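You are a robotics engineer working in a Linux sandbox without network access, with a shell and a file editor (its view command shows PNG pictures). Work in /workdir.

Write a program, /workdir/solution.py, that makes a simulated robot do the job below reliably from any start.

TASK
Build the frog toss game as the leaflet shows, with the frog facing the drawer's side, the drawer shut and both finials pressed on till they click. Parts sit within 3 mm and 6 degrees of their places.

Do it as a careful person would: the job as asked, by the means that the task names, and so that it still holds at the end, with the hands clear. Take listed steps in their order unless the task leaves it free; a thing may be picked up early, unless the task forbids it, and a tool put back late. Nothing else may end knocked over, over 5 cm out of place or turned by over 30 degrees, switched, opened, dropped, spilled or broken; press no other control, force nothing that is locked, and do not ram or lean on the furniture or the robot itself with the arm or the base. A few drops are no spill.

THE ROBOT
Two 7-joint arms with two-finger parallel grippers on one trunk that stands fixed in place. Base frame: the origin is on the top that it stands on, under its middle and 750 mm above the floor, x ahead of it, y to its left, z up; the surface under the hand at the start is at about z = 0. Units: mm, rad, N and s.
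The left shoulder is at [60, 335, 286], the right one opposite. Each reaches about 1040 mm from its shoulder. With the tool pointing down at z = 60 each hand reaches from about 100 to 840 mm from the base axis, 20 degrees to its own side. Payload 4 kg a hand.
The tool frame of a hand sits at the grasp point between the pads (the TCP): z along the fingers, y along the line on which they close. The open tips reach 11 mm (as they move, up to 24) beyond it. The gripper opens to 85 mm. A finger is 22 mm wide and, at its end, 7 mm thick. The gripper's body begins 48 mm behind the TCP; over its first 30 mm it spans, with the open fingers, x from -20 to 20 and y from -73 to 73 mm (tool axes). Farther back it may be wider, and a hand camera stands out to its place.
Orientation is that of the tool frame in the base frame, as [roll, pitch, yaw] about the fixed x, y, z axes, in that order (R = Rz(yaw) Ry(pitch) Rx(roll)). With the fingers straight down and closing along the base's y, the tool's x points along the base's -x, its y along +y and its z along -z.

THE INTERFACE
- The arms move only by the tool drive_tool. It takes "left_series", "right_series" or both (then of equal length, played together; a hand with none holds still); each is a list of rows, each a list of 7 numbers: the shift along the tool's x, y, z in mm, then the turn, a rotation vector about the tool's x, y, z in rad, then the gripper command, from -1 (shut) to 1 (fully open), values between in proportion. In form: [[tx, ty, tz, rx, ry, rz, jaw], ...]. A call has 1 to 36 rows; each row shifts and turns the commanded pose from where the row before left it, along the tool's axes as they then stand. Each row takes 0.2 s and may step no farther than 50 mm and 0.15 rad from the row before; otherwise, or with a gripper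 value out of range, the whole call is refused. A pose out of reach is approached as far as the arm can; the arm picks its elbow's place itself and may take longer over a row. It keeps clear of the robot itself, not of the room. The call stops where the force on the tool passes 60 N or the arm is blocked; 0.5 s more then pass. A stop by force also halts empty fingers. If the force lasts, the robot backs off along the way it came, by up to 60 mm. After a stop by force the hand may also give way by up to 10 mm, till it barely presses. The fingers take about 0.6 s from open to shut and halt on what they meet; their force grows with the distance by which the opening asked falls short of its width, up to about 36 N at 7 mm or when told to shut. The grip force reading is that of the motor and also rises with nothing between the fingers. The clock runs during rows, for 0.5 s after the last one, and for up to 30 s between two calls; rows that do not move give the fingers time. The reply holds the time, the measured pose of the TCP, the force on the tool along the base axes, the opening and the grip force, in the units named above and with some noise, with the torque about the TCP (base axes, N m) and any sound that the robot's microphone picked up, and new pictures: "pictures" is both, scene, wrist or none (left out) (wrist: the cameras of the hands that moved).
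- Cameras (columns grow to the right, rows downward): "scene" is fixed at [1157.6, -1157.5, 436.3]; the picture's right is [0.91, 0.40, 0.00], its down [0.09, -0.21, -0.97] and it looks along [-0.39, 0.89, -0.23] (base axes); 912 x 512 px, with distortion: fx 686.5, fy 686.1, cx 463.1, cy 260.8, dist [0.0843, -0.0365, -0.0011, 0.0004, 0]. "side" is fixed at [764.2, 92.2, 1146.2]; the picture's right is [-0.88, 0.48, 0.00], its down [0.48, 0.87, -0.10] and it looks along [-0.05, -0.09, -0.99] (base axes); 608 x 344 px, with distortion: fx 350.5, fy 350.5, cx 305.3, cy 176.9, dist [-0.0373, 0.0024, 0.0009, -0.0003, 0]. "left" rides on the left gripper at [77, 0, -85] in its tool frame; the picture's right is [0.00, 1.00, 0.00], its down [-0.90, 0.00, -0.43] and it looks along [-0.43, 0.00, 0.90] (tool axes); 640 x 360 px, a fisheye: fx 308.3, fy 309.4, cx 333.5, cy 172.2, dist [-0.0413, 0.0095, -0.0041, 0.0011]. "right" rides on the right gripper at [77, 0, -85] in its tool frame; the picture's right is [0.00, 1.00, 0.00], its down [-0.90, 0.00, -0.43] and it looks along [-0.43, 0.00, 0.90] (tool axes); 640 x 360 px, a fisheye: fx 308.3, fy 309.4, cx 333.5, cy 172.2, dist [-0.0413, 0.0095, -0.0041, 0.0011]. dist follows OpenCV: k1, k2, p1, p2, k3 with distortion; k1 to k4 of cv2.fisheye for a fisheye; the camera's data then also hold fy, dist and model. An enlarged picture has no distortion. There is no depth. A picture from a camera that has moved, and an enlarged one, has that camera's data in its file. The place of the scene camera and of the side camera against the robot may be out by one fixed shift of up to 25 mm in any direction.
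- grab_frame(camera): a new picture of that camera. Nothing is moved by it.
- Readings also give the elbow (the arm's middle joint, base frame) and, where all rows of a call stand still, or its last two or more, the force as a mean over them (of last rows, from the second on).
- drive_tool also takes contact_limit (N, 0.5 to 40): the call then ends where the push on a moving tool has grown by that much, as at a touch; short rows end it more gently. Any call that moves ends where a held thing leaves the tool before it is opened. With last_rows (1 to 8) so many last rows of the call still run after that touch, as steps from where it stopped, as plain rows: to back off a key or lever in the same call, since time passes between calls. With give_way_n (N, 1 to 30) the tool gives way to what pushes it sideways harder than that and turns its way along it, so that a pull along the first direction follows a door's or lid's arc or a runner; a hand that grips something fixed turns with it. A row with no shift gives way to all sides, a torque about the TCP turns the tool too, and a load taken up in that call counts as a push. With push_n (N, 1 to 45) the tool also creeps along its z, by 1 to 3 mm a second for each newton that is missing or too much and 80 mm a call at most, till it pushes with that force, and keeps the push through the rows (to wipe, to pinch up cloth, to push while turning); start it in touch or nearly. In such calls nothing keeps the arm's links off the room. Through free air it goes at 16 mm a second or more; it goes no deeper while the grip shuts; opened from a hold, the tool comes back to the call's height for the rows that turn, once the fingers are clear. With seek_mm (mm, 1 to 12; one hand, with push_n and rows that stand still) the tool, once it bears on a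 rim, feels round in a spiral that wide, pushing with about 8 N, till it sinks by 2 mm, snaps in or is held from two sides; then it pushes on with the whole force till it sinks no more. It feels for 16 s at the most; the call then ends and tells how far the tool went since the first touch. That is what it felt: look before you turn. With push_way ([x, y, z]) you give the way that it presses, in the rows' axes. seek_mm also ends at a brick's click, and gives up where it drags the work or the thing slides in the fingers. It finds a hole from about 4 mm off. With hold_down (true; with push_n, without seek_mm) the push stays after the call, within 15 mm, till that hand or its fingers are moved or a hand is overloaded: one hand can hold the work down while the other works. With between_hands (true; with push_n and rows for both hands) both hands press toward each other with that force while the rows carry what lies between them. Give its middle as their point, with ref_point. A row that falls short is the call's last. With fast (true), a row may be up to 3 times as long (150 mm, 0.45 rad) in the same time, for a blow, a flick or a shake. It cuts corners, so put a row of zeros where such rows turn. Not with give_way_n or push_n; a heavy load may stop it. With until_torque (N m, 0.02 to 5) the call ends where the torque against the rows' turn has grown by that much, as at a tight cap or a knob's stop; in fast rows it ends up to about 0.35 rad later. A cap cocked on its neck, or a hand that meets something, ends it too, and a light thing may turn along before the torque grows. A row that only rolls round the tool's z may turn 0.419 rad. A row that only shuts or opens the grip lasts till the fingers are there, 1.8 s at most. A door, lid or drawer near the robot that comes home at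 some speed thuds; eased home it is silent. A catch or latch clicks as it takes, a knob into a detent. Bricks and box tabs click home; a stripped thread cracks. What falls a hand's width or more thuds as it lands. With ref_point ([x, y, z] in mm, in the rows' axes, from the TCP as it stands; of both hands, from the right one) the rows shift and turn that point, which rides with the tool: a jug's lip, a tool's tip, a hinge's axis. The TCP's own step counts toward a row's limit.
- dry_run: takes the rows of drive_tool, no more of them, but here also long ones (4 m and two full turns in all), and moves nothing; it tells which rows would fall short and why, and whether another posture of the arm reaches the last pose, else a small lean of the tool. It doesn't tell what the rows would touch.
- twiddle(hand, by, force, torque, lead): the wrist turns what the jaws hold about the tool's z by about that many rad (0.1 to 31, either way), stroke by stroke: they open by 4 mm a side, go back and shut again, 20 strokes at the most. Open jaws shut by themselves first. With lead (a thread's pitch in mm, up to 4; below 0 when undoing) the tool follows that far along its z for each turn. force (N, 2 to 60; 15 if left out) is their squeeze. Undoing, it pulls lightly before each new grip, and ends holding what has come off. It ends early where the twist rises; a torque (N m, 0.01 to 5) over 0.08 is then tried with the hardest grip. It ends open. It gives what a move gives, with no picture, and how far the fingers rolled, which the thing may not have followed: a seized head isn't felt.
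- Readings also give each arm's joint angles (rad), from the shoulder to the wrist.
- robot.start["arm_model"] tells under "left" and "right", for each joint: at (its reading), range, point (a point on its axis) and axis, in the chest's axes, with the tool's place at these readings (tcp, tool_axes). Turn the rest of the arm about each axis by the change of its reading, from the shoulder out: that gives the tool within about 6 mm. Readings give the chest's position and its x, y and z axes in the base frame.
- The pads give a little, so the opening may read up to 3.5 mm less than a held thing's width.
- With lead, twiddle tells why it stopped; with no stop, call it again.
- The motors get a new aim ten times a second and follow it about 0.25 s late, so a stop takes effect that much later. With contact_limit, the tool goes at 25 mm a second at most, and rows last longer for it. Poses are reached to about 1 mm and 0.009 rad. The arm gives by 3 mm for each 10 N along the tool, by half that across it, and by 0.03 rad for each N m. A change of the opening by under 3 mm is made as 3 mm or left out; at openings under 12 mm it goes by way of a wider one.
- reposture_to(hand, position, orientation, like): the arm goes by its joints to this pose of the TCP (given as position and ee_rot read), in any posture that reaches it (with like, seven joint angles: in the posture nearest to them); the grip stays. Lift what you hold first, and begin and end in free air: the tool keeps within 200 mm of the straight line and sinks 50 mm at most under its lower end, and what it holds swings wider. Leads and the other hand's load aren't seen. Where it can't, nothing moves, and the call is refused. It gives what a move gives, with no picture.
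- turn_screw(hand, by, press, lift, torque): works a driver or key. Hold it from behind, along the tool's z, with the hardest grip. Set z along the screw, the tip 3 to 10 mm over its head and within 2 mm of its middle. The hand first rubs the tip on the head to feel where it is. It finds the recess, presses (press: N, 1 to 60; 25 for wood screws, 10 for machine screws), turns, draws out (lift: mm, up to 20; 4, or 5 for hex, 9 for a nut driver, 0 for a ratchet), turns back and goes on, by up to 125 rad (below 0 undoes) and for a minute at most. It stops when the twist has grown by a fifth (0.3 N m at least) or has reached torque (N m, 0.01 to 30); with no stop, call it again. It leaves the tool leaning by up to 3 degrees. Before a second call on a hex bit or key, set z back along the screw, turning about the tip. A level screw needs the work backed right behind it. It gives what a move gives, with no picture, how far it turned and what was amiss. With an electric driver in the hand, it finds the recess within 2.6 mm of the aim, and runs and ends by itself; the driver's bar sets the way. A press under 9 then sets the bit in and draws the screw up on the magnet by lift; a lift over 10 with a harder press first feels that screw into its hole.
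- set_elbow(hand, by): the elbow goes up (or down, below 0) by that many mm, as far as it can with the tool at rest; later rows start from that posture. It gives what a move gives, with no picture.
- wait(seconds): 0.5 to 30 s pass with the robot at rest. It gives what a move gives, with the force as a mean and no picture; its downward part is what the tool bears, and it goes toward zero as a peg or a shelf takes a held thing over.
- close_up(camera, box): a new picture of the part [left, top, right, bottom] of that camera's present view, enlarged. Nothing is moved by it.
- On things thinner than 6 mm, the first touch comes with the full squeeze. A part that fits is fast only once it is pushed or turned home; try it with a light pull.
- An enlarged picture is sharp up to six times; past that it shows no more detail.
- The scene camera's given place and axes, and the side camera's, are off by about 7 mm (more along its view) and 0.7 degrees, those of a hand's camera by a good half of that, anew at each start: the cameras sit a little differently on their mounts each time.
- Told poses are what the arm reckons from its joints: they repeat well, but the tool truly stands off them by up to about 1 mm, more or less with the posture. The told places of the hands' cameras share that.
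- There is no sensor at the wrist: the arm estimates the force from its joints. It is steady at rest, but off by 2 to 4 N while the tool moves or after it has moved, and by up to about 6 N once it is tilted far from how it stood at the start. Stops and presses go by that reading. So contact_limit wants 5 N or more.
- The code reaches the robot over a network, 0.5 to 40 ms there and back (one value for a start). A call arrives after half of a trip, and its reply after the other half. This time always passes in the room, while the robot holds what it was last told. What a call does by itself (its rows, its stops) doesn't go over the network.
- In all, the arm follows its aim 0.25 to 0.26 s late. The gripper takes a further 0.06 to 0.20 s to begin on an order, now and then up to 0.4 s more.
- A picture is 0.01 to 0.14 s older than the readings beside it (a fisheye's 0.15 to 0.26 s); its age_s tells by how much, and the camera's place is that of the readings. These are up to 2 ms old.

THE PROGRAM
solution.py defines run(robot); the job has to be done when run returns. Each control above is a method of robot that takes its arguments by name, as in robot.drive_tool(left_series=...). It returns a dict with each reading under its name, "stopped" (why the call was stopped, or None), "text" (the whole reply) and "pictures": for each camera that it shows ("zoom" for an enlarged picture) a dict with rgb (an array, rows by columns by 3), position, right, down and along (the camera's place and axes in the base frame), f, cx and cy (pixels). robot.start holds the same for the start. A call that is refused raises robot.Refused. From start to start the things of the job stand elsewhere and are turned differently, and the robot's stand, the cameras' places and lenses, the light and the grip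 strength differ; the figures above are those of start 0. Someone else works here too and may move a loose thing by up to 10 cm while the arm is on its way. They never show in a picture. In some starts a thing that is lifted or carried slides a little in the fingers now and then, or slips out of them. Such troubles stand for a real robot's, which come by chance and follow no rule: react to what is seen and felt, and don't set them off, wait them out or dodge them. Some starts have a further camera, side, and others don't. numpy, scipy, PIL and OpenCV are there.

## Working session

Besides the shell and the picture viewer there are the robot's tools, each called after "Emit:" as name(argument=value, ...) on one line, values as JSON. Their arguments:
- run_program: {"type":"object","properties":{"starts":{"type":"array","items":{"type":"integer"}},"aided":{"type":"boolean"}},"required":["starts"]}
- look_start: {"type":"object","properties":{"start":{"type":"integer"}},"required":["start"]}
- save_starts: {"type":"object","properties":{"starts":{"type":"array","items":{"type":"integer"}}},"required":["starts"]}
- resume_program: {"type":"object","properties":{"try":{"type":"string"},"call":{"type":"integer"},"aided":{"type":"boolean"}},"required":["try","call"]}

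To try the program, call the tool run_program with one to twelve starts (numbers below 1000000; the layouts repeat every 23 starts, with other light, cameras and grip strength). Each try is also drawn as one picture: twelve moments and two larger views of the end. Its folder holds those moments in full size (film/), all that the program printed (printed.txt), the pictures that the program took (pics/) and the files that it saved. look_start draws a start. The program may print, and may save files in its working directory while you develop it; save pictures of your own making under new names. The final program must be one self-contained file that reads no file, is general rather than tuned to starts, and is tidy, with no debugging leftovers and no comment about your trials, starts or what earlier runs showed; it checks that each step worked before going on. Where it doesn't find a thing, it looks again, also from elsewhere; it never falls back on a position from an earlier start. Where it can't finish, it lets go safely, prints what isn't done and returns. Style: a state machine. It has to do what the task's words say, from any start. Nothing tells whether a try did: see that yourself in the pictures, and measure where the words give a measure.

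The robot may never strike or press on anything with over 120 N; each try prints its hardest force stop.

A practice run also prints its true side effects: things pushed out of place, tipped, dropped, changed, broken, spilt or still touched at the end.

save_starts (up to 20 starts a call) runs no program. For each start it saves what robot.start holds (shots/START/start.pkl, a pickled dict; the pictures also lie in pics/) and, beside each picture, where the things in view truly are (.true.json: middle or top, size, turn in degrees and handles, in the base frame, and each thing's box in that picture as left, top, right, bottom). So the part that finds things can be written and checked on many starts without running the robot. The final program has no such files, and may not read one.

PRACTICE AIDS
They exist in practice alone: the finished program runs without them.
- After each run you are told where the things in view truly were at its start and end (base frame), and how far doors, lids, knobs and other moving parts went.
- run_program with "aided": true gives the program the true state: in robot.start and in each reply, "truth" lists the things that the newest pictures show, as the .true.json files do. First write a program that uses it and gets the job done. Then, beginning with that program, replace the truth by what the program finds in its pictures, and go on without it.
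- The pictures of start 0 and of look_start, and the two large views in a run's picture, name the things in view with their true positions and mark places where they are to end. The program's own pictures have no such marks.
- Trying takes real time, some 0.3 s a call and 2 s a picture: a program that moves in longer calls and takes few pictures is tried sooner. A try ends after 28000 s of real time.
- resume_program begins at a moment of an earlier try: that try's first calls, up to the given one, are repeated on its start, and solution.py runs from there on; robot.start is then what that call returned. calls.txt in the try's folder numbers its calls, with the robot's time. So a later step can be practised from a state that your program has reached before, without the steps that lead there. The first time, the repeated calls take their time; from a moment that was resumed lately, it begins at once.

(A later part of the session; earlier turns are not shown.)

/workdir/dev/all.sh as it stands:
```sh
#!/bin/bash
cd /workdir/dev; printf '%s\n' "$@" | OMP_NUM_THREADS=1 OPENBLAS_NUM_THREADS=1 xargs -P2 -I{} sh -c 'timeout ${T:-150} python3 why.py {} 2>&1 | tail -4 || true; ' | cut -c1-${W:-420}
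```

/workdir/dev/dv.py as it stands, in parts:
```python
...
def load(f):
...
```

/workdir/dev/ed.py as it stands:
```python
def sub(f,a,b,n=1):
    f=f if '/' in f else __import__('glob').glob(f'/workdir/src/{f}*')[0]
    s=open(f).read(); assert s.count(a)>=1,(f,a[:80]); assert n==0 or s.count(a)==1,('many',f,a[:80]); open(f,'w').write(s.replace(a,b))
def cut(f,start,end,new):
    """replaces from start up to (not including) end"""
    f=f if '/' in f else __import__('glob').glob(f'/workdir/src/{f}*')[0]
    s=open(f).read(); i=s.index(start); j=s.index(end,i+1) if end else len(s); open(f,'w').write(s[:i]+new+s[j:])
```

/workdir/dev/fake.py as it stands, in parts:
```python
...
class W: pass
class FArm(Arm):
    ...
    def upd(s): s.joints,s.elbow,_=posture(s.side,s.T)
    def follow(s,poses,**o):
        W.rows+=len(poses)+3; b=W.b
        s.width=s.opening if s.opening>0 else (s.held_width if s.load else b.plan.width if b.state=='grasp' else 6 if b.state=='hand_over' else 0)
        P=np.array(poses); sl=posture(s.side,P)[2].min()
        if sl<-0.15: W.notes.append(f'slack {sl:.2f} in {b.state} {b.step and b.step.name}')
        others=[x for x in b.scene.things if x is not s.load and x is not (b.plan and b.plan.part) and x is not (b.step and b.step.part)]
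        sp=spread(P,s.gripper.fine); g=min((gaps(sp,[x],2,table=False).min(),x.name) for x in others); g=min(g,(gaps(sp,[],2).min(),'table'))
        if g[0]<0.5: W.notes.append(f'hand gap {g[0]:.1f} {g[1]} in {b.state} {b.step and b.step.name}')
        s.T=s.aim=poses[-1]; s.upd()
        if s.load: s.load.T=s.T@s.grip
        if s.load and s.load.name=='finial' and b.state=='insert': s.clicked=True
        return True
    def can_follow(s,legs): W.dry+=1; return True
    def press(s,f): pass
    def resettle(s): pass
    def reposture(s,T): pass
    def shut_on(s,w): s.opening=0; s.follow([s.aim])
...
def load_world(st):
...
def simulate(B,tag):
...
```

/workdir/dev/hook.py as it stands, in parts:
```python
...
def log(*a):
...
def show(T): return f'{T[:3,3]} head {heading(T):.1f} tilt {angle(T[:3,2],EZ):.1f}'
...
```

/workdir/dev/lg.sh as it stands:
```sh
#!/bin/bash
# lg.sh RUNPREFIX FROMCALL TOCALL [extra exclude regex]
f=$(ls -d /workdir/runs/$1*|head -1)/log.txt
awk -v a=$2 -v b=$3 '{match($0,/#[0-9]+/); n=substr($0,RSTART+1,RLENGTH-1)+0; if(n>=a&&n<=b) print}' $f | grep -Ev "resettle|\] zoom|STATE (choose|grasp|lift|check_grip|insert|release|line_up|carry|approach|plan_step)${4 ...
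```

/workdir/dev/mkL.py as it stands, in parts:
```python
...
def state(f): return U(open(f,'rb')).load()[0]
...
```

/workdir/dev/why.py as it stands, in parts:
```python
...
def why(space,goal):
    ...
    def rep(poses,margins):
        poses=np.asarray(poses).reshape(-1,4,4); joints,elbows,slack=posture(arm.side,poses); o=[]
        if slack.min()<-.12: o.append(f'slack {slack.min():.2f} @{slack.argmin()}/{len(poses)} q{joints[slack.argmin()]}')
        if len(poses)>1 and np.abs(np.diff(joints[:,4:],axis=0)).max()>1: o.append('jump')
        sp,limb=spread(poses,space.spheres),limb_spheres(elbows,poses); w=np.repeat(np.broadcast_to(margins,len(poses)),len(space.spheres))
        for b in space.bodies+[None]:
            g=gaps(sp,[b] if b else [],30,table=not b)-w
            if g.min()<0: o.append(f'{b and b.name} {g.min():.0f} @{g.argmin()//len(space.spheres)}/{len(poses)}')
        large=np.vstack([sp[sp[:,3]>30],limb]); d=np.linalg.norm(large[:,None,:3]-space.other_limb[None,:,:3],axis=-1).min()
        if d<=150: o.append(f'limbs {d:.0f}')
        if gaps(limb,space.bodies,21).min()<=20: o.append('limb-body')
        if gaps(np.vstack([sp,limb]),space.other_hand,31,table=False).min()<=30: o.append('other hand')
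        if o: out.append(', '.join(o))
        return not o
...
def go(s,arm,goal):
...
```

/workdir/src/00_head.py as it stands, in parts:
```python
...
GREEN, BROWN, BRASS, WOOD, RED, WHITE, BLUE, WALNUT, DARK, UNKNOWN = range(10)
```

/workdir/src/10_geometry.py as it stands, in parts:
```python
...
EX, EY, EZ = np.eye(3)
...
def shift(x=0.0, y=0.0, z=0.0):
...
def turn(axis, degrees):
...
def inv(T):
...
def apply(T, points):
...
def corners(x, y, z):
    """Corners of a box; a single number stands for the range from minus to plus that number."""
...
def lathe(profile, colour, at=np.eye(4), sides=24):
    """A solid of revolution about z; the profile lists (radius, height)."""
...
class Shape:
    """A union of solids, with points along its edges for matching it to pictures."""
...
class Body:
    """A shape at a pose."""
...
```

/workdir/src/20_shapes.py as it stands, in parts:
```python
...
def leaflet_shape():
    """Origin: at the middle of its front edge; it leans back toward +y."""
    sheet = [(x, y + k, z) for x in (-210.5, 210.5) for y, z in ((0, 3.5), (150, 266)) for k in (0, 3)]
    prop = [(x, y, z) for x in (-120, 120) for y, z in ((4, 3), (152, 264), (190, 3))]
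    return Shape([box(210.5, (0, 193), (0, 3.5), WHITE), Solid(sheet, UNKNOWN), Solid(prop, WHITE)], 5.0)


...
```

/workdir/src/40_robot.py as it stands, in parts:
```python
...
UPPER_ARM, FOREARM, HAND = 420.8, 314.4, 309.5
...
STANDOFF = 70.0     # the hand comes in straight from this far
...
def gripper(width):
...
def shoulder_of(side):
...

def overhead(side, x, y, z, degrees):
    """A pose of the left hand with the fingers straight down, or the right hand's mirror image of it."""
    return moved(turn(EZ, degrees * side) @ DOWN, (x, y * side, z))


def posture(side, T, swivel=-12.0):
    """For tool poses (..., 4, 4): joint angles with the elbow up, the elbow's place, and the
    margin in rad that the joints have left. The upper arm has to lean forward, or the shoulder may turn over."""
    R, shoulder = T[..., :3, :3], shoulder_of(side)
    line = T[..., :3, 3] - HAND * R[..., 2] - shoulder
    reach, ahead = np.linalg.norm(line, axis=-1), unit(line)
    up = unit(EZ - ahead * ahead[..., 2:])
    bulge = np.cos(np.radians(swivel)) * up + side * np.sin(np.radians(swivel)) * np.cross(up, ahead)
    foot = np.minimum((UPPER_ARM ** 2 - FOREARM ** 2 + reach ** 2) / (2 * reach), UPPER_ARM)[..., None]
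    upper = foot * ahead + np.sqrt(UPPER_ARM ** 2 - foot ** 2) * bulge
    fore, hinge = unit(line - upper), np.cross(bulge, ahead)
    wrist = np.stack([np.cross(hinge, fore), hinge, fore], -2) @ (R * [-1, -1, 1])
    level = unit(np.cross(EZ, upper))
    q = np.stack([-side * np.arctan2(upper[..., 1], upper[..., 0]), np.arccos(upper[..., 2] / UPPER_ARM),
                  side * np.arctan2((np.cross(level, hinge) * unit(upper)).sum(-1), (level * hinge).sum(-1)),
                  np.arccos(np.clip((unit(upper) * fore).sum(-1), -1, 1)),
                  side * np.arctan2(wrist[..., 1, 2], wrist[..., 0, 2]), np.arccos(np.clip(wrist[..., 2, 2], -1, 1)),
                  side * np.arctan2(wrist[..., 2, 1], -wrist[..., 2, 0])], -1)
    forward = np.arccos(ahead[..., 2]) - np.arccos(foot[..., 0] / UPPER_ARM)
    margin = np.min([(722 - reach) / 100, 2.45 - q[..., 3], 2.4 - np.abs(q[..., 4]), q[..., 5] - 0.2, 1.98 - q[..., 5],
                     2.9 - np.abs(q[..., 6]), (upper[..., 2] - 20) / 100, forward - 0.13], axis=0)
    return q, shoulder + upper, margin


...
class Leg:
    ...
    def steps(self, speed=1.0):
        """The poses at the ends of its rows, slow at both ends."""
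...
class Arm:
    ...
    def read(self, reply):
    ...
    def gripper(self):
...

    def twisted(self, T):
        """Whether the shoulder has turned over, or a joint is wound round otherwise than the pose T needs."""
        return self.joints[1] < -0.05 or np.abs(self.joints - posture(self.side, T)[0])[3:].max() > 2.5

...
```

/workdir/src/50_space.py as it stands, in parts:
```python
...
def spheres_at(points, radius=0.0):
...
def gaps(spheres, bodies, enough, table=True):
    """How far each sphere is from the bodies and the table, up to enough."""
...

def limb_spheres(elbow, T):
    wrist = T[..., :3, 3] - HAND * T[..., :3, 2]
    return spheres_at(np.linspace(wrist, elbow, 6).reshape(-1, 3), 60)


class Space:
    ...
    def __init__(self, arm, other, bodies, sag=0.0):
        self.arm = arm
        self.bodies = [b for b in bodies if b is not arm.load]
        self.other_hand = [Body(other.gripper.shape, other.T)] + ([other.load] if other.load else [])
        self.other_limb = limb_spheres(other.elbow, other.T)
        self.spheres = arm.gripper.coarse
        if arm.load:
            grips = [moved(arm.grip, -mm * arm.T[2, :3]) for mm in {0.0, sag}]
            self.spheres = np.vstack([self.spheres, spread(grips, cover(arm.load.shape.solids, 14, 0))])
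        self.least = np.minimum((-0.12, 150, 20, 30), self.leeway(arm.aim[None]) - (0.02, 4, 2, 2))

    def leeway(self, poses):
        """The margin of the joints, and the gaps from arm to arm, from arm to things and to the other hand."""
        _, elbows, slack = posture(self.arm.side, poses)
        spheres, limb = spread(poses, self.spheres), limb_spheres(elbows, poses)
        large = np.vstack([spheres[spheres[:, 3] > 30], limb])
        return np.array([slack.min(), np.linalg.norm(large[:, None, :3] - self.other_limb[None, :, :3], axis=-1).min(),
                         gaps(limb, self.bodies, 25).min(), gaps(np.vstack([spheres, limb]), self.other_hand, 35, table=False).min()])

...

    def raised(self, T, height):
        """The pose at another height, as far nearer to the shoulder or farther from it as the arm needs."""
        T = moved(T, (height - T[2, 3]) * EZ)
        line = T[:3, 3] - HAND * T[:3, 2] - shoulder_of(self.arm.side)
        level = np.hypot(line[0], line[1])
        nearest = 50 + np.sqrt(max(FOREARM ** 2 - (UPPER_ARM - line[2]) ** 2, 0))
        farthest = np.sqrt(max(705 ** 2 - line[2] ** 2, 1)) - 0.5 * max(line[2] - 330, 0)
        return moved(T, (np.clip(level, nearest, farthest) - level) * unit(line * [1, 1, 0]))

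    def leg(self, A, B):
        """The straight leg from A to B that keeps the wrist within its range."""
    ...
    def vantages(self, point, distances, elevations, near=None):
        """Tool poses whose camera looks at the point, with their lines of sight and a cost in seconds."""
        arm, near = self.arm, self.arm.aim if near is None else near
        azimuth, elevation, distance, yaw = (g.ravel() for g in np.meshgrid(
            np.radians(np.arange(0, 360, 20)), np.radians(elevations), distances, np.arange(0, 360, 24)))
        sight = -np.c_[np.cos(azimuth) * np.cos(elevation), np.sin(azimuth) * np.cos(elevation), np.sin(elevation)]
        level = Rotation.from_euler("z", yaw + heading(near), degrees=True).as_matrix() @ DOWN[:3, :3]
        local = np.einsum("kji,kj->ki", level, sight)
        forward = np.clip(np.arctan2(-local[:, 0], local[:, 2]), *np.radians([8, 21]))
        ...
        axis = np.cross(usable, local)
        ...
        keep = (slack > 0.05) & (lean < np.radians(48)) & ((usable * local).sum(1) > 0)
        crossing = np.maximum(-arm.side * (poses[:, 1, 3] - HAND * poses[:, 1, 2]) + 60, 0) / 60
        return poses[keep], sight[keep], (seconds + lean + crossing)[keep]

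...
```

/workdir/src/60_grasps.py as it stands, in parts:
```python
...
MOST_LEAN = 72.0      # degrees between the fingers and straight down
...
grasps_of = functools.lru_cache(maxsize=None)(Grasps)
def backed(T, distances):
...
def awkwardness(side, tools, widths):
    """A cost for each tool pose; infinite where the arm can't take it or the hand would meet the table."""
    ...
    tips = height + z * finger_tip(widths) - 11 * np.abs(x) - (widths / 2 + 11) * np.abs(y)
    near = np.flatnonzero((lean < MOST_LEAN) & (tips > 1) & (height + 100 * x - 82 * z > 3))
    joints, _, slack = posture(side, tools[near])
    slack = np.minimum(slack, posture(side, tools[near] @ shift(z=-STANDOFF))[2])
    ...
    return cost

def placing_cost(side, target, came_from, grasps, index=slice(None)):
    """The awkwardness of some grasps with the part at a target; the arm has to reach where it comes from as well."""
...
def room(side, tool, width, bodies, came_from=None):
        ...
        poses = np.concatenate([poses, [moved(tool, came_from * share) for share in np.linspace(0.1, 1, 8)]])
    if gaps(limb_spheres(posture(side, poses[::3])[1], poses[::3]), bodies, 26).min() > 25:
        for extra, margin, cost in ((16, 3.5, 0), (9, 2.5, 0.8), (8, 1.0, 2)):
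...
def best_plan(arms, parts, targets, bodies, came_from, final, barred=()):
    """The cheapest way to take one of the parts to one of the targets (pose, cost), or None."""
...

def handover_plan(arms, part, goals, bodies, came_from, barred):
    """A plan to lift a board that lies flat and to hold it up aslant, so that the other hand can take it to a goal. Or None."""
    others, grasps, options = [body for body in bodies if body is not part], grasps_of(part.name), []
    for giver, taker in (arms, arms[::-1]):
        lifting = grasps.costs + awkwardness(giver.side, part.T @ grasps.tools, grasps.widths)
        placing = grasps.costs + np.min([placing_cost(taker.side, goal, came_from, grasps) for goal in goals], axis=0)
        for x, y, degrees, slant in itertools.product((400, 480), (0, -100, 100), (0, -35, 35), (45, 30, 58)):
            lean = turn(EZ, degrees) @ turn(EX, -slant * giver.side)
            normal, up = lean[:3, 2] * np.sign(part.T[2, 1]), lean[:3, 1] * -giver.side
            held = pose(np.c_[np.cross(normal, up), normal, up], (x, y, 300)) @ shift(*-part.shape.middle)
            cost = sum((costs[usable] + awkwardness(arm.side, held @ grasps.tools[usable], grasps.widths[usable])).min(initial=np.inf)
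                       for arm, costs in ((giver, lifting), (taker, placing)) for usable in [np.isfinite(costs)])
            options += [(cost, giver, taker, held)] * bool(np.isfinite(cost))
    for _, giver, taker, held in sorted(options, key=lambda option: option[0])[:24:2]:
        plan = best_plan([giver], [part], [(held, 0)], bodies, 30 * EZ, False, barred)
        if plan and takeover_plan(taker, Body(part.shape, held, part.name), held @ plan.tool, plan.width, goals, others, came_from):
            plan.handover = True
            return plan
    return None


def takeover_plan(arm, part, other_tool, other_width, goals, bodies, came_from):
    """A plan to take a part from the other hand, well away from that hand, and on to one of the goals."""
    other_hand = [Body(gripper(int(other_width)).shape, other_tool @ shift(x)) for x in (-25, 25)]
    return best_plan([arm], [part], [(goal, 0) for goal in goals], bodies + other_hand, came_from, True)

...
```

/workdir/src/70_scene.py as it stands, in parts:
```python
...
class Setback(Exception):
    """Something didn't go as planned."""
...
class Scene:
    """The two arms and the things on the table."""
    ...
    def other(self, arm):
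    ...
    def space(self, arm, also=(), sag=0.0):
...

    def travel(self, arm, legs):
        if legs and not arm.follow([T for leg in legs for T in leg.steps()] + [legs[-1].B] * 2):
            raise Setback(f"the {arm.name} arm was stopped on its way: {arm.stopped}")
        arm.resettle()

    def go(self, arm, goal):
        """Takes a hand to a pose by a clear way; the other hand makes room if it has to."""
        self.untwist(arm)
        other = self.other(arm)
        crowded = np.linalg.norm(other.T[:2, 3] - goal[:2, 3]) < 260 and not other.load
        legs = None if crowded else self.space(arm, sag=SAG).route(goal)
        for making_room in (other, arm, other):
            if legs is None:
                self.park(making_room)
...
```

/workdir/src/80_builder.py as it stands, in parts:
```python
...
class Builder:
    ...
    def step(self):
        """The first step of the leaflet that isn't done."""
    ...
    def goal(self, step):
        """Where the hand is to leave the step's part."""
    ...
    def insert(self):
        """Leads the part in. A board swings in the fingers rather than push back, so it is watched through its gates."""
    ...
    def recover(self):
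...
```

```bash
cd /workdir; cat > dev/el4.py <<'E'
import sys; sys.path.insert(0,'/workdir/dev')
from mkL import *
for f in sorted(glob.glob('/workdir/runs/027_start[34]1/states/*recover.pkl')):
    b=state(f); arm=b.scene.arms[1]
    sp=spheres_at(np.linspace(shoulder_of(-1),arm.elbow,30))
    g=[(gaps(sp,[x],200,table=False),x.name) for x in b.scene.obstacles]; d,n=min(g,key=lambda t:t[0].min())
    print(f[18:],arm.elbow,n,d.min().round(),d.argmin(), show(b.scene.fixtures[-1].T))
# nominal clearance over all checkpoints
res=[]
for f in sorted(glob.glob('/workdir/runs/027_*/states/*.pkl')):
    b=state(f)
    for arm in b.scene.arms:
        d=[gaps(spheres_at(np.linspace(shoulder_of(arm.side),e,20)),b.scene.obstacles,200,table=False).min() for e in (arm.elbow,posture(arm.side,arm.T)[1],posture(arm.side,arm.T,0)[1])]
        res.append((*np.round(d),f[22:]))
res.sort(); print(*res[:14],sep='\n'); print(np.percentile([r[:3] for r in res],[0,1,5,50],axis=0))
E
python3 dev/el4.py | sed 's/np.float64//g'
```

```text
start31/states/0509_recover.pkl [365.9 -52.2 364.9] leaflet 42.0 8 [310.78  -0.41   0.2 ] rot [ -0.    -0.   102.93] head 102.93 tilt 0.00
start31/states/0549_recover.pkl [359.  -44.  365.1] leaflet 42.0 8 [310.78  -0.41   0.2 ] rot [ -0.    -0.   102.93] head 102.93 tilt 0.00
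start41/states/0403_recover.pkl [402.1 -91.1 340.9] leaflet 31.0 6 [308.68 -38.46   0.06] rot [ 0.01 -0.01 90.15] head 90.15 tilt 0.01
start41/states/0497_recover.pkl [398.9 -86.9 343.1] leaflet 32.0 6 [308.68 -38.46   0.06] rot [ 0.01 -0.01 90.15] head 90.15 tilt 0.01
start41/states/0523_recover.pkl [403.9 -94.  342.1] leaflet 32.0 6 [308.68 -38.46   0.06] rot [ 0.01 -0.01 90.15] head 90.15 tilt 0.01
start41/states/0771_recover.pkl [ 397.  -291.9  535.1] leaflet 73.0 6 [308.68 -38.46   0.06] rot [ 0.01 -0.01 90.15] head 90.15 tilt 0.01
((24.0), (27.0), (29.0), 't38/states/0239_carry.pkl')
((26.0), (27.0), (31.0), 't38/states/0183_carry.pkl')
((28.0), (32.0), (31.0), 't38/states/0234_grasp.pkl')
((29.0), (35.0), (39.0), 't38/states/0178_grasp.pkl')
((30.0), (57.0), (62.0), 't41/states/0357_choose.pkl')
((32.0), (60.0), (66.0), 't41/states/0523_recover.pkl')
((32.0), (62.0), (70.0), 't41/states/0497_recover.pkl')
((32.0), (63.0), (70.0), 't41/states/0403_recover.pkl')
((34.0), (38.0), (42.0), 't42/states/0475_put_down.pkl')
((34.0), (65.0), (66.0), 't40/states/0355_grasp.pkl')
((35.0), (32.0), (37.0), 't38/states/0156_carry.pkl')
((35.0), (35.0), (35.0), 't38/states/0120_line_up.pkl')
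((35.0), (52.0), (53.0), 't31/states/0677_grasp.pkl')
((36.0), (32.0), (37.0), 't38/states/0302_line_up.pkl')
[[ 24.    27.    29.  ]
 [ 37.    46.91  47.91]
 [ 55.    58.    60.  ]
 [ 94.   100.   107.5 ]]
```

View /workdir/runs/027_start38/film.png

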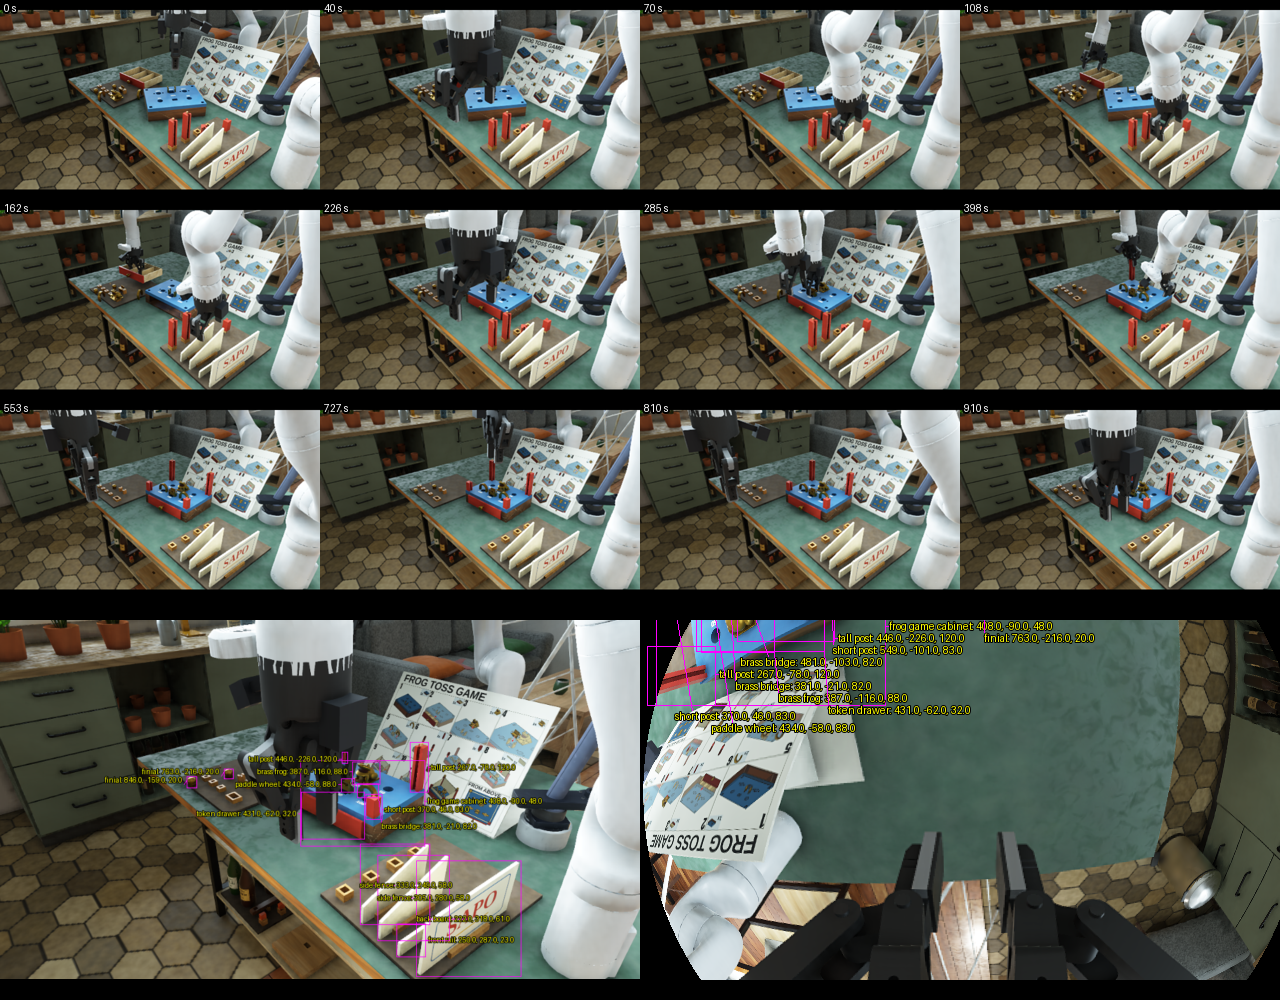

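```bash
cd /workdir; cat > dev/el5.py <<'E'
import sys; sys.path.insert(0,'/workdir/dev')
from mkL import *
for f in ['38/states/0239','38/states/0183','38/states/0120','38/states/0302','41/states/0357','41/states/0403','31/states/0509','40/states/0355','31/states/0677','42/states/0475']:
    b=state(glob.glob('/workdir/runs/027_start'+f+'*')[0]); lf=b.scene.fixtures[-1]
    for arm in b.scene.arms:
        sp=spheres_at(np.linspace(shoulder_of(arm.side),arm.elbow,43)); d=gaps(sp,[lf],200,table=False)
        if d.min()<45: print(f,arm.name,arm.joints[:3],d.min().round(),'at',d.argmin()*10,'local',apply(inv(lf.T),sp[d.argmin(),:3]).round())
import pickle
s=pickle.load(open('/workdir/shots/15/start.pkl','rb'))['arm_model']['right']; print(s)
E
python3 dev/el5.py | cut -c1-1200; W=200 dev/lg.sh 027_start38 440 500 | head -30
```

```text
38/states/0239 right [0.24 1.29 0.53] 21.0 at 140 local [-76. 162. 323.]
38/states/0183 right [0.4  1.16 0.53] 24.0 at 130 local [-51. 166. 337.]
38/states/0120 right [0.77 1.06 0.19] 30.0 at 120 local [ -7. 171. 344.]
38/states/0302 right [0.27 1.07 0.12] 30.0 at 140 local [-66. 170. 352.]
41/states/0357 right [1.4  1.4  1.51] 28.0 at 410 local [107. 168. 348.]
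41/states/0403 right [0.64 1.42 1.41] 32.0 at 90 local [-240.  176.  298.]
31/states/0509 right [0.76 1.37 1.29] 41.0 at 110 local [-212.  224.  306.]
40/states/0355 right [1.44 1.23 0.84] 35.0 at 220 local [-155.  167.  357.]
31/states/0677 right [0.84 1.38 0.99] 34.0 at 210 local [-149.  146.  322.]
42/states/0475 left [0.57 1.43 0.68] 34.0 at 110 local [241. 171. 300.]
{'at': [-0.10961, 0.28606, -0.70337, 1.4769, 0.18535, 1.44478, 2.54539], 'range': [[-3.05433, 3.05433], [-2.19911, 2.19911], [-3.05433, 3.05433], [0.03491, 2.53073], [-3.05433, 3.05433], [-2.04204, 2.04204], [-3.05433, 3.05433]], 'point': [[60.0, -330.0, -128.3], [59.4, -335.3, 0.0], [117.7, -348.2, 201.9], [173.4, -349.4, 404.9], [341.0, -227.9, 380.1], [427.9, -168.7, 366.9], [428.0, -168.5, 199.5]], 'axis': [[0.0, 0.0, 1.0], [0.1093, 0.994, 0.0], [-0.2805, 0.0309, -0.9593], [-0.5333, 0.826, 0.1825], [-0.8208, -0.5575, 0.1244], [-0.5619, 0.8272, -0.0004], [-0.0013, -0.0004, 1.0]], 'slides': [False, False, False, False, False, False, False], 'tcp': [428.2, -168.5, 57.4], 'tool_axes': [[-1.0, -0.0005, -0.0013], [-0.0005, 1.0, 0.0004], [0.0013, 0.0004, -1.0]]}
[611.2 #440] dry right hand would fall short: row 24, 25, 26, 27 (row 24: the arm would meet the robot's body; short by 6.0 mm and 0.0 rad; no clea
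[611.2 #441] dry right hand would fall short: row 24, 25, 26, 27 (row 24: the arm would meet the robot's body; short by 6.0 mm and 0.0 rad; no clea
[611.2 #442] dry right hand would fall short: row 24, 25, 26, 27 (row 24: the arm would meet the robot's body; short by 6.0 mm and 0.0 rad; no clea
[612.9 #445] dry right hand would fall short: row 24, 25, 26, 27 (row 24: the arm would meet the robot's body; short by 6.0 mm and 0.0 rad; no clea
[612.9 #446] dry right hand would fall short: row 24, 25, 26, 27 (row 24: the arm would meet the robot's body; short by 6.0 mm and 0.0 rad; no clea
[612.9 #447] dry right hand would fall short: row 24, 25, 26, 27 (row 24: the arm would meet the robot's body; short by 6.0 mm and 0.0 rad; no clea
[612.9 #447] SETBACK the right hand has no clear way
[612.9 #447] STATE recover back board
[612.9 #447] STATE survey back board
[636.1 #456] confirm back board [0.49 0.06] 0.59
[636.1 #456] confirm side fence [0.56 0.36] 0.68
[636.1 #456] confirm side fence [0.82 0.6] 0.58
[636.1 #456] confirm front rail [0.75 1.82] 0.81
[636.1 #456] confirm finial [1.72 1.68] 0.76
[636.1 #456] confirm finial [0.84 4.38] 0.75
[636.1 #456] lumps []
[636.1 #456] plan ('right', 'back board', ([50., 0., 98.]), (6), 23, 23, 'lean', 39, 40) 12.74 379 12
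[643.0 #459] dry right hand would fall short: row 22, 23 (row 22: the arm would meet the other arm; short by 35.0 mm and 0.0 rad; another posture o
[643.0 #460] dry right hand would fall short: row 22, 23 (row 22: the arm would meet the other arm; short by 35.0 mm and 0.0 rad; another posture o
[643.0 #461] dry right hand would fall short: row 22, 23 (row 22: the arm would meet the other arm; short by 35.0 mm and 0.0 rad; another posture o
[647.3 #464] dry right hand would fall short: row 18, 19 (row 18: the arm would meet the other arm; short by 35.0 mm and 0.0 rad; another posture o
[647.3 #465] dry right hand would fall short: row 18, 19 (row 18: the arm would meet the other arm; short by 35.0 mm and 0.0 rad; another posture o
[647.3 #466] dry right hand would fall short: row 18, 19 (row 18: the arm would meet the other arm; short by 35.0 mm and 0.0 rad; another posture o
[648.9 #469] dry right hand would fall short: row 18, 19 (row 18: the arm would meet the other arm; short by 35.0 mm and 0.0 rad; another posture o
[648.9 #470] dry right hand would fall short: row 18, 19 (row 18: the arm would meet the other arm; short by 35.0 mm and 0.0 rad; another posture o
[648.9 #471] dry right hand would fall short: row 18, 19 (row 18: the arm would meet the other arm; short by 35.0 mm and 0.0 rad; another posture o
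[648.9 #471] SETBACK the right hand has no clear way
[648.9 #471] STATE recover back board
[648.9 #471] STATE survey back board
[672.0 #480] confirm back board [0.37 0.18] 0.59
```

```bash
cd /workdir; sed -n '/^class Solid/,/^def box/p' src/10_geometry.py; sed -n '/^class Shape/,/^class Body/p' src/10_geometry.py; cat > dev/el5.py <<'E'
import sys; sys.path.insert(0,'/workdir/dev')
from mkL import *
ridge=np.linspace((-210.5,151,266),(210.5,151,266),100); res=[]
for f in sorted(glob.glob('/workdir/runs/02[67]_*/states/*.pkl')):
    b=state(f); lf=b.scene.fixtures[-1]
    for arm in b.scene.arms:
        D=[np.linalg.norm(np.linspace(shoulder_of(arm.side),e,43)[:,None]-apply(lf.T,ridge),axis=-1).min() for e in (arm.elbow,posture(arm.side,arm.T,0)[1])]
        res.append((round(D[0]),round(D[1]),arm.name,f[20:]))
res.sort(); print(*res[:16],sep='\n')
E
python3 dev/el5.py
```

```text
class Solid:
    """The convex hull of some points, painted in one colour."""

    def __init__(self, points, colour, smooth=False):
        self.points, self.colour = np.asarray(points, float), colour
        hull = ConvexHull(self.points)
        alike = np.abs(hull.equations[:, None] - hull.equations[None]).max(-1) < 1e-5
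        first, face = np.unique(alike.argmax(1), return_inverse=True)
        self.normals, self.offsets = hull.equations[first, :3], -hull.equations[first, 3]
        edges = [(*np.delete(corners, k), face[i], face[j])
                 for i, corners in enumerate(hull.simplices)
                 for k, j in enumerate(hull.neighbors[i]) if i < j and face[i] != face[j]]
        self.edges = np.array(edges)
        bend = (self.normals[self.edges[:, 2]] * self.normals[self.edges[:, 3]]).sum(1)
        self.sharp = bend < (0.55 if smooth else 0.85)
        self.low, self.high = self.points.min(0), self.points.max(0)
        self.middle = (self.low + self.high) / 2
        self.radius = np.linalg.norm(self.points - self.middle, axis=1).max()


def corners(x, y, z):
    """Corners of a box; a single number stands for the range from minus to plus that number."""
    spans = [(-s, s) if np.isscalar(s) else s for s in (x, y, z)]
    return np.array(list(itertools.product(*spans)), float)


def box(x, y, z, colour, at=np.eye(4)):
class Shape:
    """A union of solids, with points along its edges for matching it to pictures."""

    def __init__(self, solids, spacing=1.2):
        self.solids = solids
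        self.vertices = np.vstack([s.points for s in solids])
        self.low, self.high = self.vertices.min(0), self.vertices.max(0)
        self.middle = (self.low + self.high) / 2
        self.radius = np.linalg.norm(self.vertices - self.middle, axis=1).max()
        self.middles = np.array([s.middle for s in solids])
        self.radii = np.array([s.radius for s in solids])
        starts = np.cumsum([0] + [len(s.points) for s in solids])
        ends = np.vstack([s.edges[:, :2] + k for s, k in zip(solids, starts)])
        faces = np.vstack([s.normals[s.edges[:, 2:]] for s in solids])
        sharp = np.concatenate([s.sharp for s in solids])
        length = np.linalg.norm(self.vertices[ends[:, 1]] - self.vertices[ends[:, 0]], axis=1)
        count = np.maximum(np.rint(length / spacing), np.where(sharp & (length > 5), 3, 1)).astype(int)
        edge = np.repeat(np.arange(len(ends)), count)
        self.share = np.concatenate([(np.arange(n) + 0.5) / n for n in count])[:, None]
        self.ends, self.faces, self.sharp = ends[edge], faces[edge], sharp[edge]
        a, b = self.vertices[self.ends[:, 0]], self.vertices[self.ends[:, 1]]
        self.marks, self.tangents = a + (b - a) * self.share, unit(b - a)

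    def clearance(self, points, reach=25.0):
        """Distance of points from the shape (a lower bound, negative inside), up to reach."""
        result = np.full(len(points), float(reach))
        low, high = points.min(0) - reach, points.max(0) + reach
        for s in self.solids:
            if (s.low > high).any() or (s.high < low).any():
                continue
            near = np.flatnonzero(((points > s.low - reach) & (points < s.high + reach)).all(1))
            if len(near):
                result[near] = np.minimum(result[near], (points[near] @ s.normals.T - s.offsets).max(1))
        return result

    def grid(self, spacing, margin=0.0):
        axes = [np.linspace(a - margin, b + margin, max(2, int((b - a + 2 * margin) / spacing) + 1))
                for a, b in zip(self.low, self.high)]
        return np.stack(np.meshgrid(*axes, indexing="ij"), -1).reshape(-1, 3)


class Body:
(38, 91, 'right', 'art41/states/0523_recover.pkl')
(38, 97, 'right', 'art41/states/0497_recover.pkl')
(38, 98, 'right', 'art41/states/0403_recover.pkl')
(42, 55, 'left', 'art42/states/0475_put_down.pkl')
(45, 96, 'right', 'art41/states/0536_choose.pkl')
(45, 96, 'right', 'art41/states/0536_put_down.pkl')
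(45, 101, 'right', 'art41/states/0495_choose.pkl')
(45, 101, 'right', 'art41/states/0495_put_down.pkl')
(48, 88, 'right', 'art31/states/0682_put_down.pkl')
(53, 72, 'left', 'art42/states/0470_grasp.pkl')
(54, 86, 'right', 'art31/states/0677_grasp.pkl')
(55, 125, 'right', 'art31/states/0509_recover.pkl')
(56, 125, 'right', 'art31/states/0549_recover.pkl')
(58, 61, 'right', 'art38/states/0239_carry.pkl')
(63, 77, 'right', 'art40/states/0360_put_down.pkl')
(63, 89, 'right', 'art26/states/0345_put_down.pkl')
```

```bash
cd /workdir/dev; grep -n "limb_spheres" ../src/*.py *.py | cut -c1-170; cat > /tmp/e1.py <<'E'
import sys; sys.path.insert(0,'/workdir/dev')
from ed import *
sub('20','for y, z in ((4, 3), (152, 264), (190, 3))]','for y, z in ((4, 3), (151, 264), (153, 264), (190, 3))]')
sub('50','''def limb_spheres(elbow, T):
    wrist = T[..., :3, 3] - HAND * T[..., :3, 2]
    return spheres_at(np.linspace(wrist, elbow, 6).reshape(-1, 3), 60)
''','''def limb_spheres(side, elbow, T):
    """Spheres along the forearm and the upper arm. The forearm gets more room, as it swings wider with the elbow."""
    return np.vstack([spheres_at(np.linspace(wrist_of(T), elbow, 6).reshape(-1, 3), 60),
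                      spheres_at(np.linspace(elbow, np.broadcast_to(shoulder_of(side), elbow.shape), 11)[1:-1].reshape(-1, 3), 26)])
''')
sub('50','limb_spheres(other.elbow, other.T)','limb_spheres(other.side, other.elbow, other.T)')
sub('50','limb_spheres(elbows, poses)','limb_spheres(self.arm.side, elbows, poses)')
sub('50','line = T[:3, 3] - HAND * T[:3, 2] - shoulder_of(self.arm.side)','line = wrist_of(T) - shoulder_of(self.arm.side)')
sub('50','-arm.side * (poses[:, 1, 3] - HAND * poses[:, 1, 2]) + 60','60 - arm.side * wrist_of(poses)[:, 1]')
sub('60','limb_spheres(posture(side, poses[::3])[1], poses[::3])','limb_spheres(side, posture(side, poses[::3])[1], poses[::3])')
sub('40','''def overhead(side''','''def wrist_of(T):
    return T[..., :3, 3] - HAND * T[..., :3, 2]


def overhead(side''')
sub('40','line = T[..., :3, 3] - HAND * R[..., 2] - shoulder','line = wrist_of(T) - shoulder')
sub('60','''    near = np.flatnonzero((lean < MOST_LEAN) & (tips > 1) & (height + 100 * x - 82 * z > 3))
''','''    from_other_arm = np.linalg.norm((wrist_of(tools) - shoulder_of(-side))[:, :2], axis=1)
    near = np.flatnonzero((lean < MOST_LEAN) & (tips > 1) & (height + 100 * x - 82 * z > 3) & (from_other_arm > 250))
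''')
sub('40','''    def twisted(self, T):''','''    def elbows(self, poses):
        """Where the elbow will be at each of the poses: the arm moves its joints as little as it can, so it swivels."""
        swivels, joints, places = np.arange(-90, 70, 0.1)[:, None], self.joints, []
        for T in poses:
            choices, elbows, _ = posture(self.side, np.broadcast_to(T, (len(swivels), 4, 4)), swivels)
            best = np.argmin((((choices - joints + np.pi) % (2 * np.pi) - np.pi) ** 2).sum(1))
            joints = choices[best]
            places.append(elbows[best])
        return places

    def raise_elbow(self):
        sunk = posture(self.side, self.T, 0)[1][2] - self.elbow[2]
        if sunk > 10:
            self.read(self.robot.set_elbow(hand=self.name, by=float(sunk)))
            log("elbow raised", self.name, round(sunk), (self.elbow - posture(self.side, self.T, 0)[1]).round(), (self.T - self.aim)[:3, 3])  # dev

    def twisted(self, T):''')
sub('50','''    def raised(self, T, height):''','''    def elbow_room(self, poses):
        """Through how many of the poses the arm gets before its elbow sinks too near to something."""
        side = self.arm.side
        for count, (T, elbow) in enumerate(zip(poses, self.arm.elbows(poses))):
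            sunk, raised = (gaps(limb_spheres(side, place, T), self.bodies, 50).min() for place in (elbow, posture(side, T, 0)[1]))
            if sunk < raised - 4:
                return count
        return len(poses)

    def raised(self, T, height):''')
cut('70','    def travel(self, arm, legs):','    def go(self','''    def travel(self, arm, legs):
        """Follows the legs; halts to raise the elbow wherever it would sink too low."""
        poses = [T for leg in legs for T in leg.steps()] + [legs[-1].B] * 2 if legs else []
        while poses:
            count = max(self.space(arm).elbow_room(poses), 3)
            if not arm.follow(poses[:count]):
                raise Setback(f"the {arm.name} arm was stopped on its way: {arm.stopped}")
            poses = poses[count:]
            if poses:
                arm.raise_elbow()
        arm.resettle()

''')
cut('60','def handover_plan(','def takeover_plan(','''def handover_plan(arms, part, goals, bodies, came_from, barred):
    """A plan to lift a board and to hold it up so that the other hand can take it to a goal. Or None."""
    others, grasps, options = [body for body in bodies if body is not part], grasps_of(part.name), []
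    for giver, taker in (arms, arms[::-1]):
        lifting = grasps.costs + awkwardness(giver.side, part.T @ grasps.tools, grasps.widths)
        placing = grasps.costs + np.min([placing_cost(taker.side, goal, came_from, grasps) for goal in goals], axis=0)
        for x, y, degrees, slant in itertools.product((400, 480), (0, -100, 100), range(0, 360, 30), (0, -30, 30, -45, 45, -60, 60)):
            held, cost = shift(x, y, 300) @ turn(EZ, degrees) @ turn(EX, slant) @ shift(*-part.shape.middle), 0
            for arm, costs in ((giver, lifting), (taker, placing)):
                usable = np.flatnonzero(np.isfinite(costs))[::3]
                tools = held @ grasps.tools[usable]
                crowding = np.maximum(200 - arm.side * (wrist_of(tools)[:, 1] - y), 0) / 30
                cost += (costs[usable] + awkwardness(arm.side, tools, grasps.widths[usable]) + crowding).min(initial=np.inf)
            options += [(cost, giver, taker, held)] * bool(np.isfinite(cost))
    for _, giver, taker, held in sorted(options, key=lambda option: option[0])[:24:2]:
        plan = best_plan([giver], [part], [(held, 0)], bodies, 30 * EZ, False, barred)
        if plan and takeover_plan(taker, Body(part.shape, held, part.name), held @ plan.tool, plan.width, goals, others, came_from):
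            plan.handover = True
            return plan
    return None


''')
sub('/workdir/dev/why.py','limb_spheres(elbows,poses)','limb_spheres(arm.side,elbows,poses)')
sub('/workdir/dev/fake.py',"        s.T=s.aim=poses[-1]; s.upd()\n","""        el=s.elbows(poses); g=min(gaps(limb_spheres(s.side,e,T),b.scene.things,30).min() for e,T in zip(el,poses))
        if g<22: W.notes.append(f'limb gap {g:.0f} in {b.state} {b.step and b.step.name}')
        s.T=s.aim=poses[-1]; sw=np.arange(-90,70,0.1)[:,None]; q,e,_=posture(s.side,np.broadcast_to(s.T,(len(sw),4,4)),sw); k=np.linalg.norm(e-el[-1],axis=1).argmin(); s.joints,s.elbow=q[k],e[k]
""")
sub('/workdir/dev/fake.py',"    def press(s,f): pass\n","    def press(s,f): pass\n    def raise_elbow(s): W.notes.append('raise'); s.joints,s.elbow,_=posture(s.side,s.T,0)\n")
E
python3 /tmp/e1.py; python3 - <<'E'
import sys; sys.path.insert(0,'/workdir/dev')
from mkL import *
for r in sorted(glob.glob('/workdir/runs/027*')):
    s=state(sorted(glob.glob(r+'/states/*_choose.pkl'))[0]).scene; L=[(b.name,b.T,b.shape.high) for b in [s.table]+s.things]; st=int(r.split('start')[1])%23
    print(st,len(L),end='; ')
    if len(L)==20: pickle.dump(L,open(f'/workdir/view/L{st}.pkl','wb'))
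E
T=280 W=700 ./all.sh 15 8
```

```text
../src/50_space.py:31:def limb_spheres(elbow, T):
../src/50_space.py:44:        self.other_limb = limb_spheres(other.elbow, other.T)
../src/50_space.py:54:        spheres, limb = spread(poses, self.spheres), limb_spheres(elbows, poses)
../src/60_grasps.py:102:    if gaps(limb_spheres(posture(side, poses[::3])[1], poses[::3]), bodies, 26).min() > 25:
p4.py:14:    print(gaps(limb_spheres(posture(1,tools[k])[1],tools[k]),s.obstacles,50).min())
why.py:8:        sp,limb=spread(poses,space.spheres),limb_spheres(elbows,poses); w=np.repeat(np.broadcast_to(margins,len(poses)),len(space.spheres))
2 20; 3 20; 6 20; 8 20; 9 20; 14 20; 15 20; 17 20; 18 20; 19 19; 20 20; 0 20; == 8: cab [606.  -8.],-26 -> [470.  40.],10 rows 3324 dry 79 cpu 52 rests ['finial', 'finial'] nowatch 0 ['plan_step/finial 23s']
      The game is built. x1 | raise x1
== 15: cab [431. -53.],15 -> [410. -90.],140 rows 3097 dry 97 cpu 67 rests [] nowatch 0 ['plan_step/back board 12s']
      back board: the other hand can't take the back board x11 | Not done: back board, front rail, side fence, side fence, finial, finial x1 | limb gap 17 in grasp bridge x1 | limb gap 16 in grasp bridge x2 | limb gap 17 in lift bridge x1
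```

```bash
cd /workdir/dev; V=1 timeout 280 python3 why.py 15 > /tmp/o1; grep -m1 -A14 "STATE plan_step back" /tmp/o1| cut -c1-200; grep -A6 "plan_step bridge" /tmp/o1 | cut -c1-200 | head -30
```

```text
    STATE plan_step back board
    plan None inf 34 21
    plan ('left', 'back board', array([-30.,   0.,  98.]), np.int64(6), 23, 23, 'lean', 20, 20) 3.49 313 1
    plan ('right', 'back board', array([50.,  0., 98.]), np.int64(6), 23, 23, 'lean', 40, 40) 6.89 459 1
    STATE approach back board
    STATE grasp back board
    STATE lift back board
    STATE check_grip back board
    STATE hand_over back board
    plan ('right', 'back board', array([50.,  0., 98.]), np.int64(6), 23, 23, 'lean', 40, 40) 6.89 459 1
    hand over <dv.Plan object at 0x7fe0ac440e50> None
back board: the other hand can't take the back board
    SETBACK the other hand can't take the back board
    STATE check_grip back board
    STATE hand_over back board
    STATE plan_step bridge
    plan ('right', 'bridge', array([ 0.,  0., 34.]), np.int64(12), 28, 28, 'lean', 11, 0) 0.15 2965 1
    STATE approach bridge
    STATE grasp bridge
    STATE lift bridge
    STATE check_grip bridge
    STATE carry bridge
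--
    STATE plan_step bridge
    plan ('right', 'bridge', array([15.56,  0.  , 27.56]), np.int64(12), 28, 28, 'lean', 19, 30) 3.99 716 1
    STATE approach bridge
    STATE grasp bridge
    STATE lift bridge
    STATE check_grip bridge
    STATE carry bridge
```

```bash
cd /workdir/dev; cat > /tmp/e1.py <<'E'
import sys; sys.path.insert(0,'/workdir/dev')
from ed import *
cut('70','    def travel(self, arm, legs):','    def go(self','''    def travel(self, arm, legs):
        """Follows the legs. The elbow is raised wherever it would sink too low, also on a stroke from their end."""
        poses = [T for leg in legs for T in leg.steps()] + [legs[-1].B] * 2 if legs else []
        while poses:
            count = max(self.space(arm).elbow_room(poses + [poses[-1] @ shift(z=STANDOFF)]), 3)
            if not arm.follow(poses[:count]):
                raise Setback(f"the {arm.name} arm was stopped on its way: {arm.stopped}")
            if count <= len(poses):
                arm.raise_elbow()
            poses = poses[count:]
        arm.resettle()

''')
sub('60','''            plan.handover = True
            return plan
''','''            plan.handover = True
            return plan
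        barred = barred + [(giver.side, part.T @ plan.tool)] if plan else barred
''')
sub('60','''    other_hand = [Body(gripper(int(other_width)).shape, other_tool @ shift(x)) for x in (-25, 25)]
''','''    other_hand = [Body(gripper(int(other_width)).shape, other_tool @ shift(*offset)) for offset in corners(25, 25, 0)[::2]]
    other_hand.append(Body(Shape([lathe([(100, -HAND - 45), (100, -140)], UNKNOWN)], 1e3), other_tool))
''')
E
python3 /tmp/e1.py;  V=1 timeout 280 python3 why.py 15 > /tmp/o1; grep -m1 -A14 "STATE plan_step back" /tmp/o1| cut -c1-200; tail -2 /tmp/o1 | cut -c1-500
```

```text
    STATE plan_step back board
    plan None inf 34 21
    plan ('left', 'back board', array([-30.,   0.,  98.]), np.int64(6), 23, 23, 'lean', 20, 20) 3.49 313 1
    plan ('right', 'back board', array([50.,  0., 98.]), np.int64(6), 23, 23, 'lean', 40, 40) 6.89 459 1
    STATE approach back board
    STATE grasp back board
    STATE lift back board
    STATE check_grip back board
    STATE hand_over back board
    plan ('right', 'back board', array([50.,  0., 98.]), np.int64(6), 23, 23, 'lean', 40, 40) 6.89 459 1
    hand over <dv.Plan object at 0x7f9758f3ce50> None
back board: the other hand can't take the back board
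    SETBACK the other hand can't take the back board
    STATE check_grip back board
    STATE hand_over back board
== 15: cab [431. -53.],15 -> [410. -90.],140 rows 3095 dry 102 cpu 57 rests [] nowatch 0 []
       x1 | limb gap 17 in grasp bridge x1 | limb gap 16 in grasp bridge x2 | limb gap 17 in lift bridge x1
```

```bash
cd /workdir/dev; cat > /tmp/w15.py <<'E'
import sys; sys.path.insert(0,'/workdir/dev')
from why import *
_way=Scene.way
def way(s,arm,goal):
    r=_way(s,arm,goal)
    if r is None and W.b.state=='hand_over':
        o=s.other(arm); print('giver',o.T[:3,3],o.T[:3,2],'wrist',wrist_of(o.T),'taker wrist',wrist_of(goal),show(o.load.T)); sp=s.space(arm); print('leeway goal',sp.leeway(goal[None])); why(sp,goal); sys.exit()
    return r
Scene.way=way
_f=FArm.follow
def follow(s,poses,**o):
    n=len(W.notes); r=_f(s,poses,**o)
    if len(W.notes)>n: print(W.notes[-1],s.T[:3,3],s.joints,[gaps(limb_spheres(s.side,posture(s.side,s.T,w)[1],s.T),W.b.scene.things,50).min().round() for w in (-24,-12,0,12,24)])
    return r
FArm.follow=follow
simulate(load_world(15),15)
E
V=1 python3 /tmp/w15.py 2>&1 | grep -v "STATE\|plan\|watch\|place" | cut -c1-250 | tail -22
```

```text
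    carried [0. 0. 0.] 53 [0. 0. 0.]
    set down [0. 0. 0.] 53 [0. 0. 0.]
    cabinet now [410. -90.   0.] rot [  0.   0. 140.] head 140.00 tilt 0.00 [0. 0.]
    shut [-1.61 -1.92  0.  ] [0. 0. 0.]
limb gap 17 in grasp bridge [ 789.85 -114.56   61.42] [ 0.22  1.29  0.27  0.45 -0.59  1.31 -1.82] [np.float64(16.0), np.float64(17.0), np.float64(18.0), np.float64(17.0), np.float64(16.0)]
limb gap 16 in grasp bridge [ 790.35 -112.65   55.75] [ 0.22  1.3   0.27  0.45 -0.59  1.3  -1.82] [np.float64(15.0), np.float64(16.0), np.float64(17.0), np.float64(16.0), np.float64(15.0)]
limb gap 16 in grasp bridge [ 790.35 -112.65   55.75] [ 0.22  1.3   0.27  0.45 -0.59  1.3  -1.82] [np.float64(15.0), np.float64(16.0), np.float64(17.0), np.float64(16.0), np.float64(15.0)]
limb gap 17 in lift bridge [ 790.35 -112.65   95.75] [ 0.21  1.27  0.27  0.39 -0.58  1.38 -1.86] [np.float64(18.0), np.float64(19.0), np.float64(19.0), np.float64(19.0), np.float64(18.0)]
giver [480.   -69.85 345.42] [-0.   -0.34 -0.94] wrist [480.    36.01 636.25] taker wrist [ 480.   -394.22  636.06] [ 480. -100.  247.] rot [  0.  -0. -90.] head -90.00 tilt 0.00
leeway goal [  0.15 367.31  25.    21.36]
  WHY right from [ 557.58 -345.57  351.18] z [-0.08  0.59 -0.8 ] to [ 480.   -195.28  398.96] z [ 0.    0.64 -0.77] q [ 0.25  0.31  0.55  1.47 -0.82  1.64 -1.23] 0.15
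      least [ -0.12 150.    20.    30.  ]
       back board -7 @10/15, other hand
       back board -7 @10/15, other hand
       back board -3 @11/15, other hand
       slack -0.17 @5/6 q[-0.36  0.74  0.26  0.6  -0.78  2.15  0.86]
       slack -0.17 @5/6 q[-0.36  0.74  0.26  0.6  -0.78  2.15  0.86]
```

```bash
cd /workdir/dev; cat > /tmp/w15.py <<'E'
import sys; sys.path.insert(0,'/workdir/dev')
from why import *
_f=FArm.follow
def follow(s,poses,**o):
    n=len(W.notes); r=_f(s,poses,**o)
    if len(W.notes)>n:
        p=W.b.plan; tool=p.part.T@p.tool
        for T in backed(tool,(0,7,31)):
            sp=limb_spheres(s.side,posture(s.side,T)[1],T); print([(b.name,gaps(sp,[b],26).min().round(),gaps(sp,[b],26).argmin()) for b in W.b.scene.things if gaps(sp,[b],26).min()<26], apply(inv(W.b.scene.fixtures[-1].T),sp[10:,:3]).round())
        sys.exit()
    return r
FArm.follow=follow
simulate(load_world(15),15)
E
V=1 python3 /tmp/w15.py 2>&1 | tail -16 | cut -c1-200
```

```text
    STATE grasp bridge
[] [[-115.  107.  343.]
 [ -93.  141.  331.]
 [ -71.  175.  320.]
 [ -48.  209.  308.]
 [ -26.  243.  297.]]
[] [[-115.  108.  345.]
 [ -93.  141.  333.]
 [ -71.  175.  321.]
 [ -48.  209.  309.]
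 [ -26.  243.  298.]]
[] [[-115.  110.  352.]
 [ -93.  144.  339.]
 [ -71.  177.  325.]
 [ -49.  210.  312.]
 [ -26.  243.  299.]]
```

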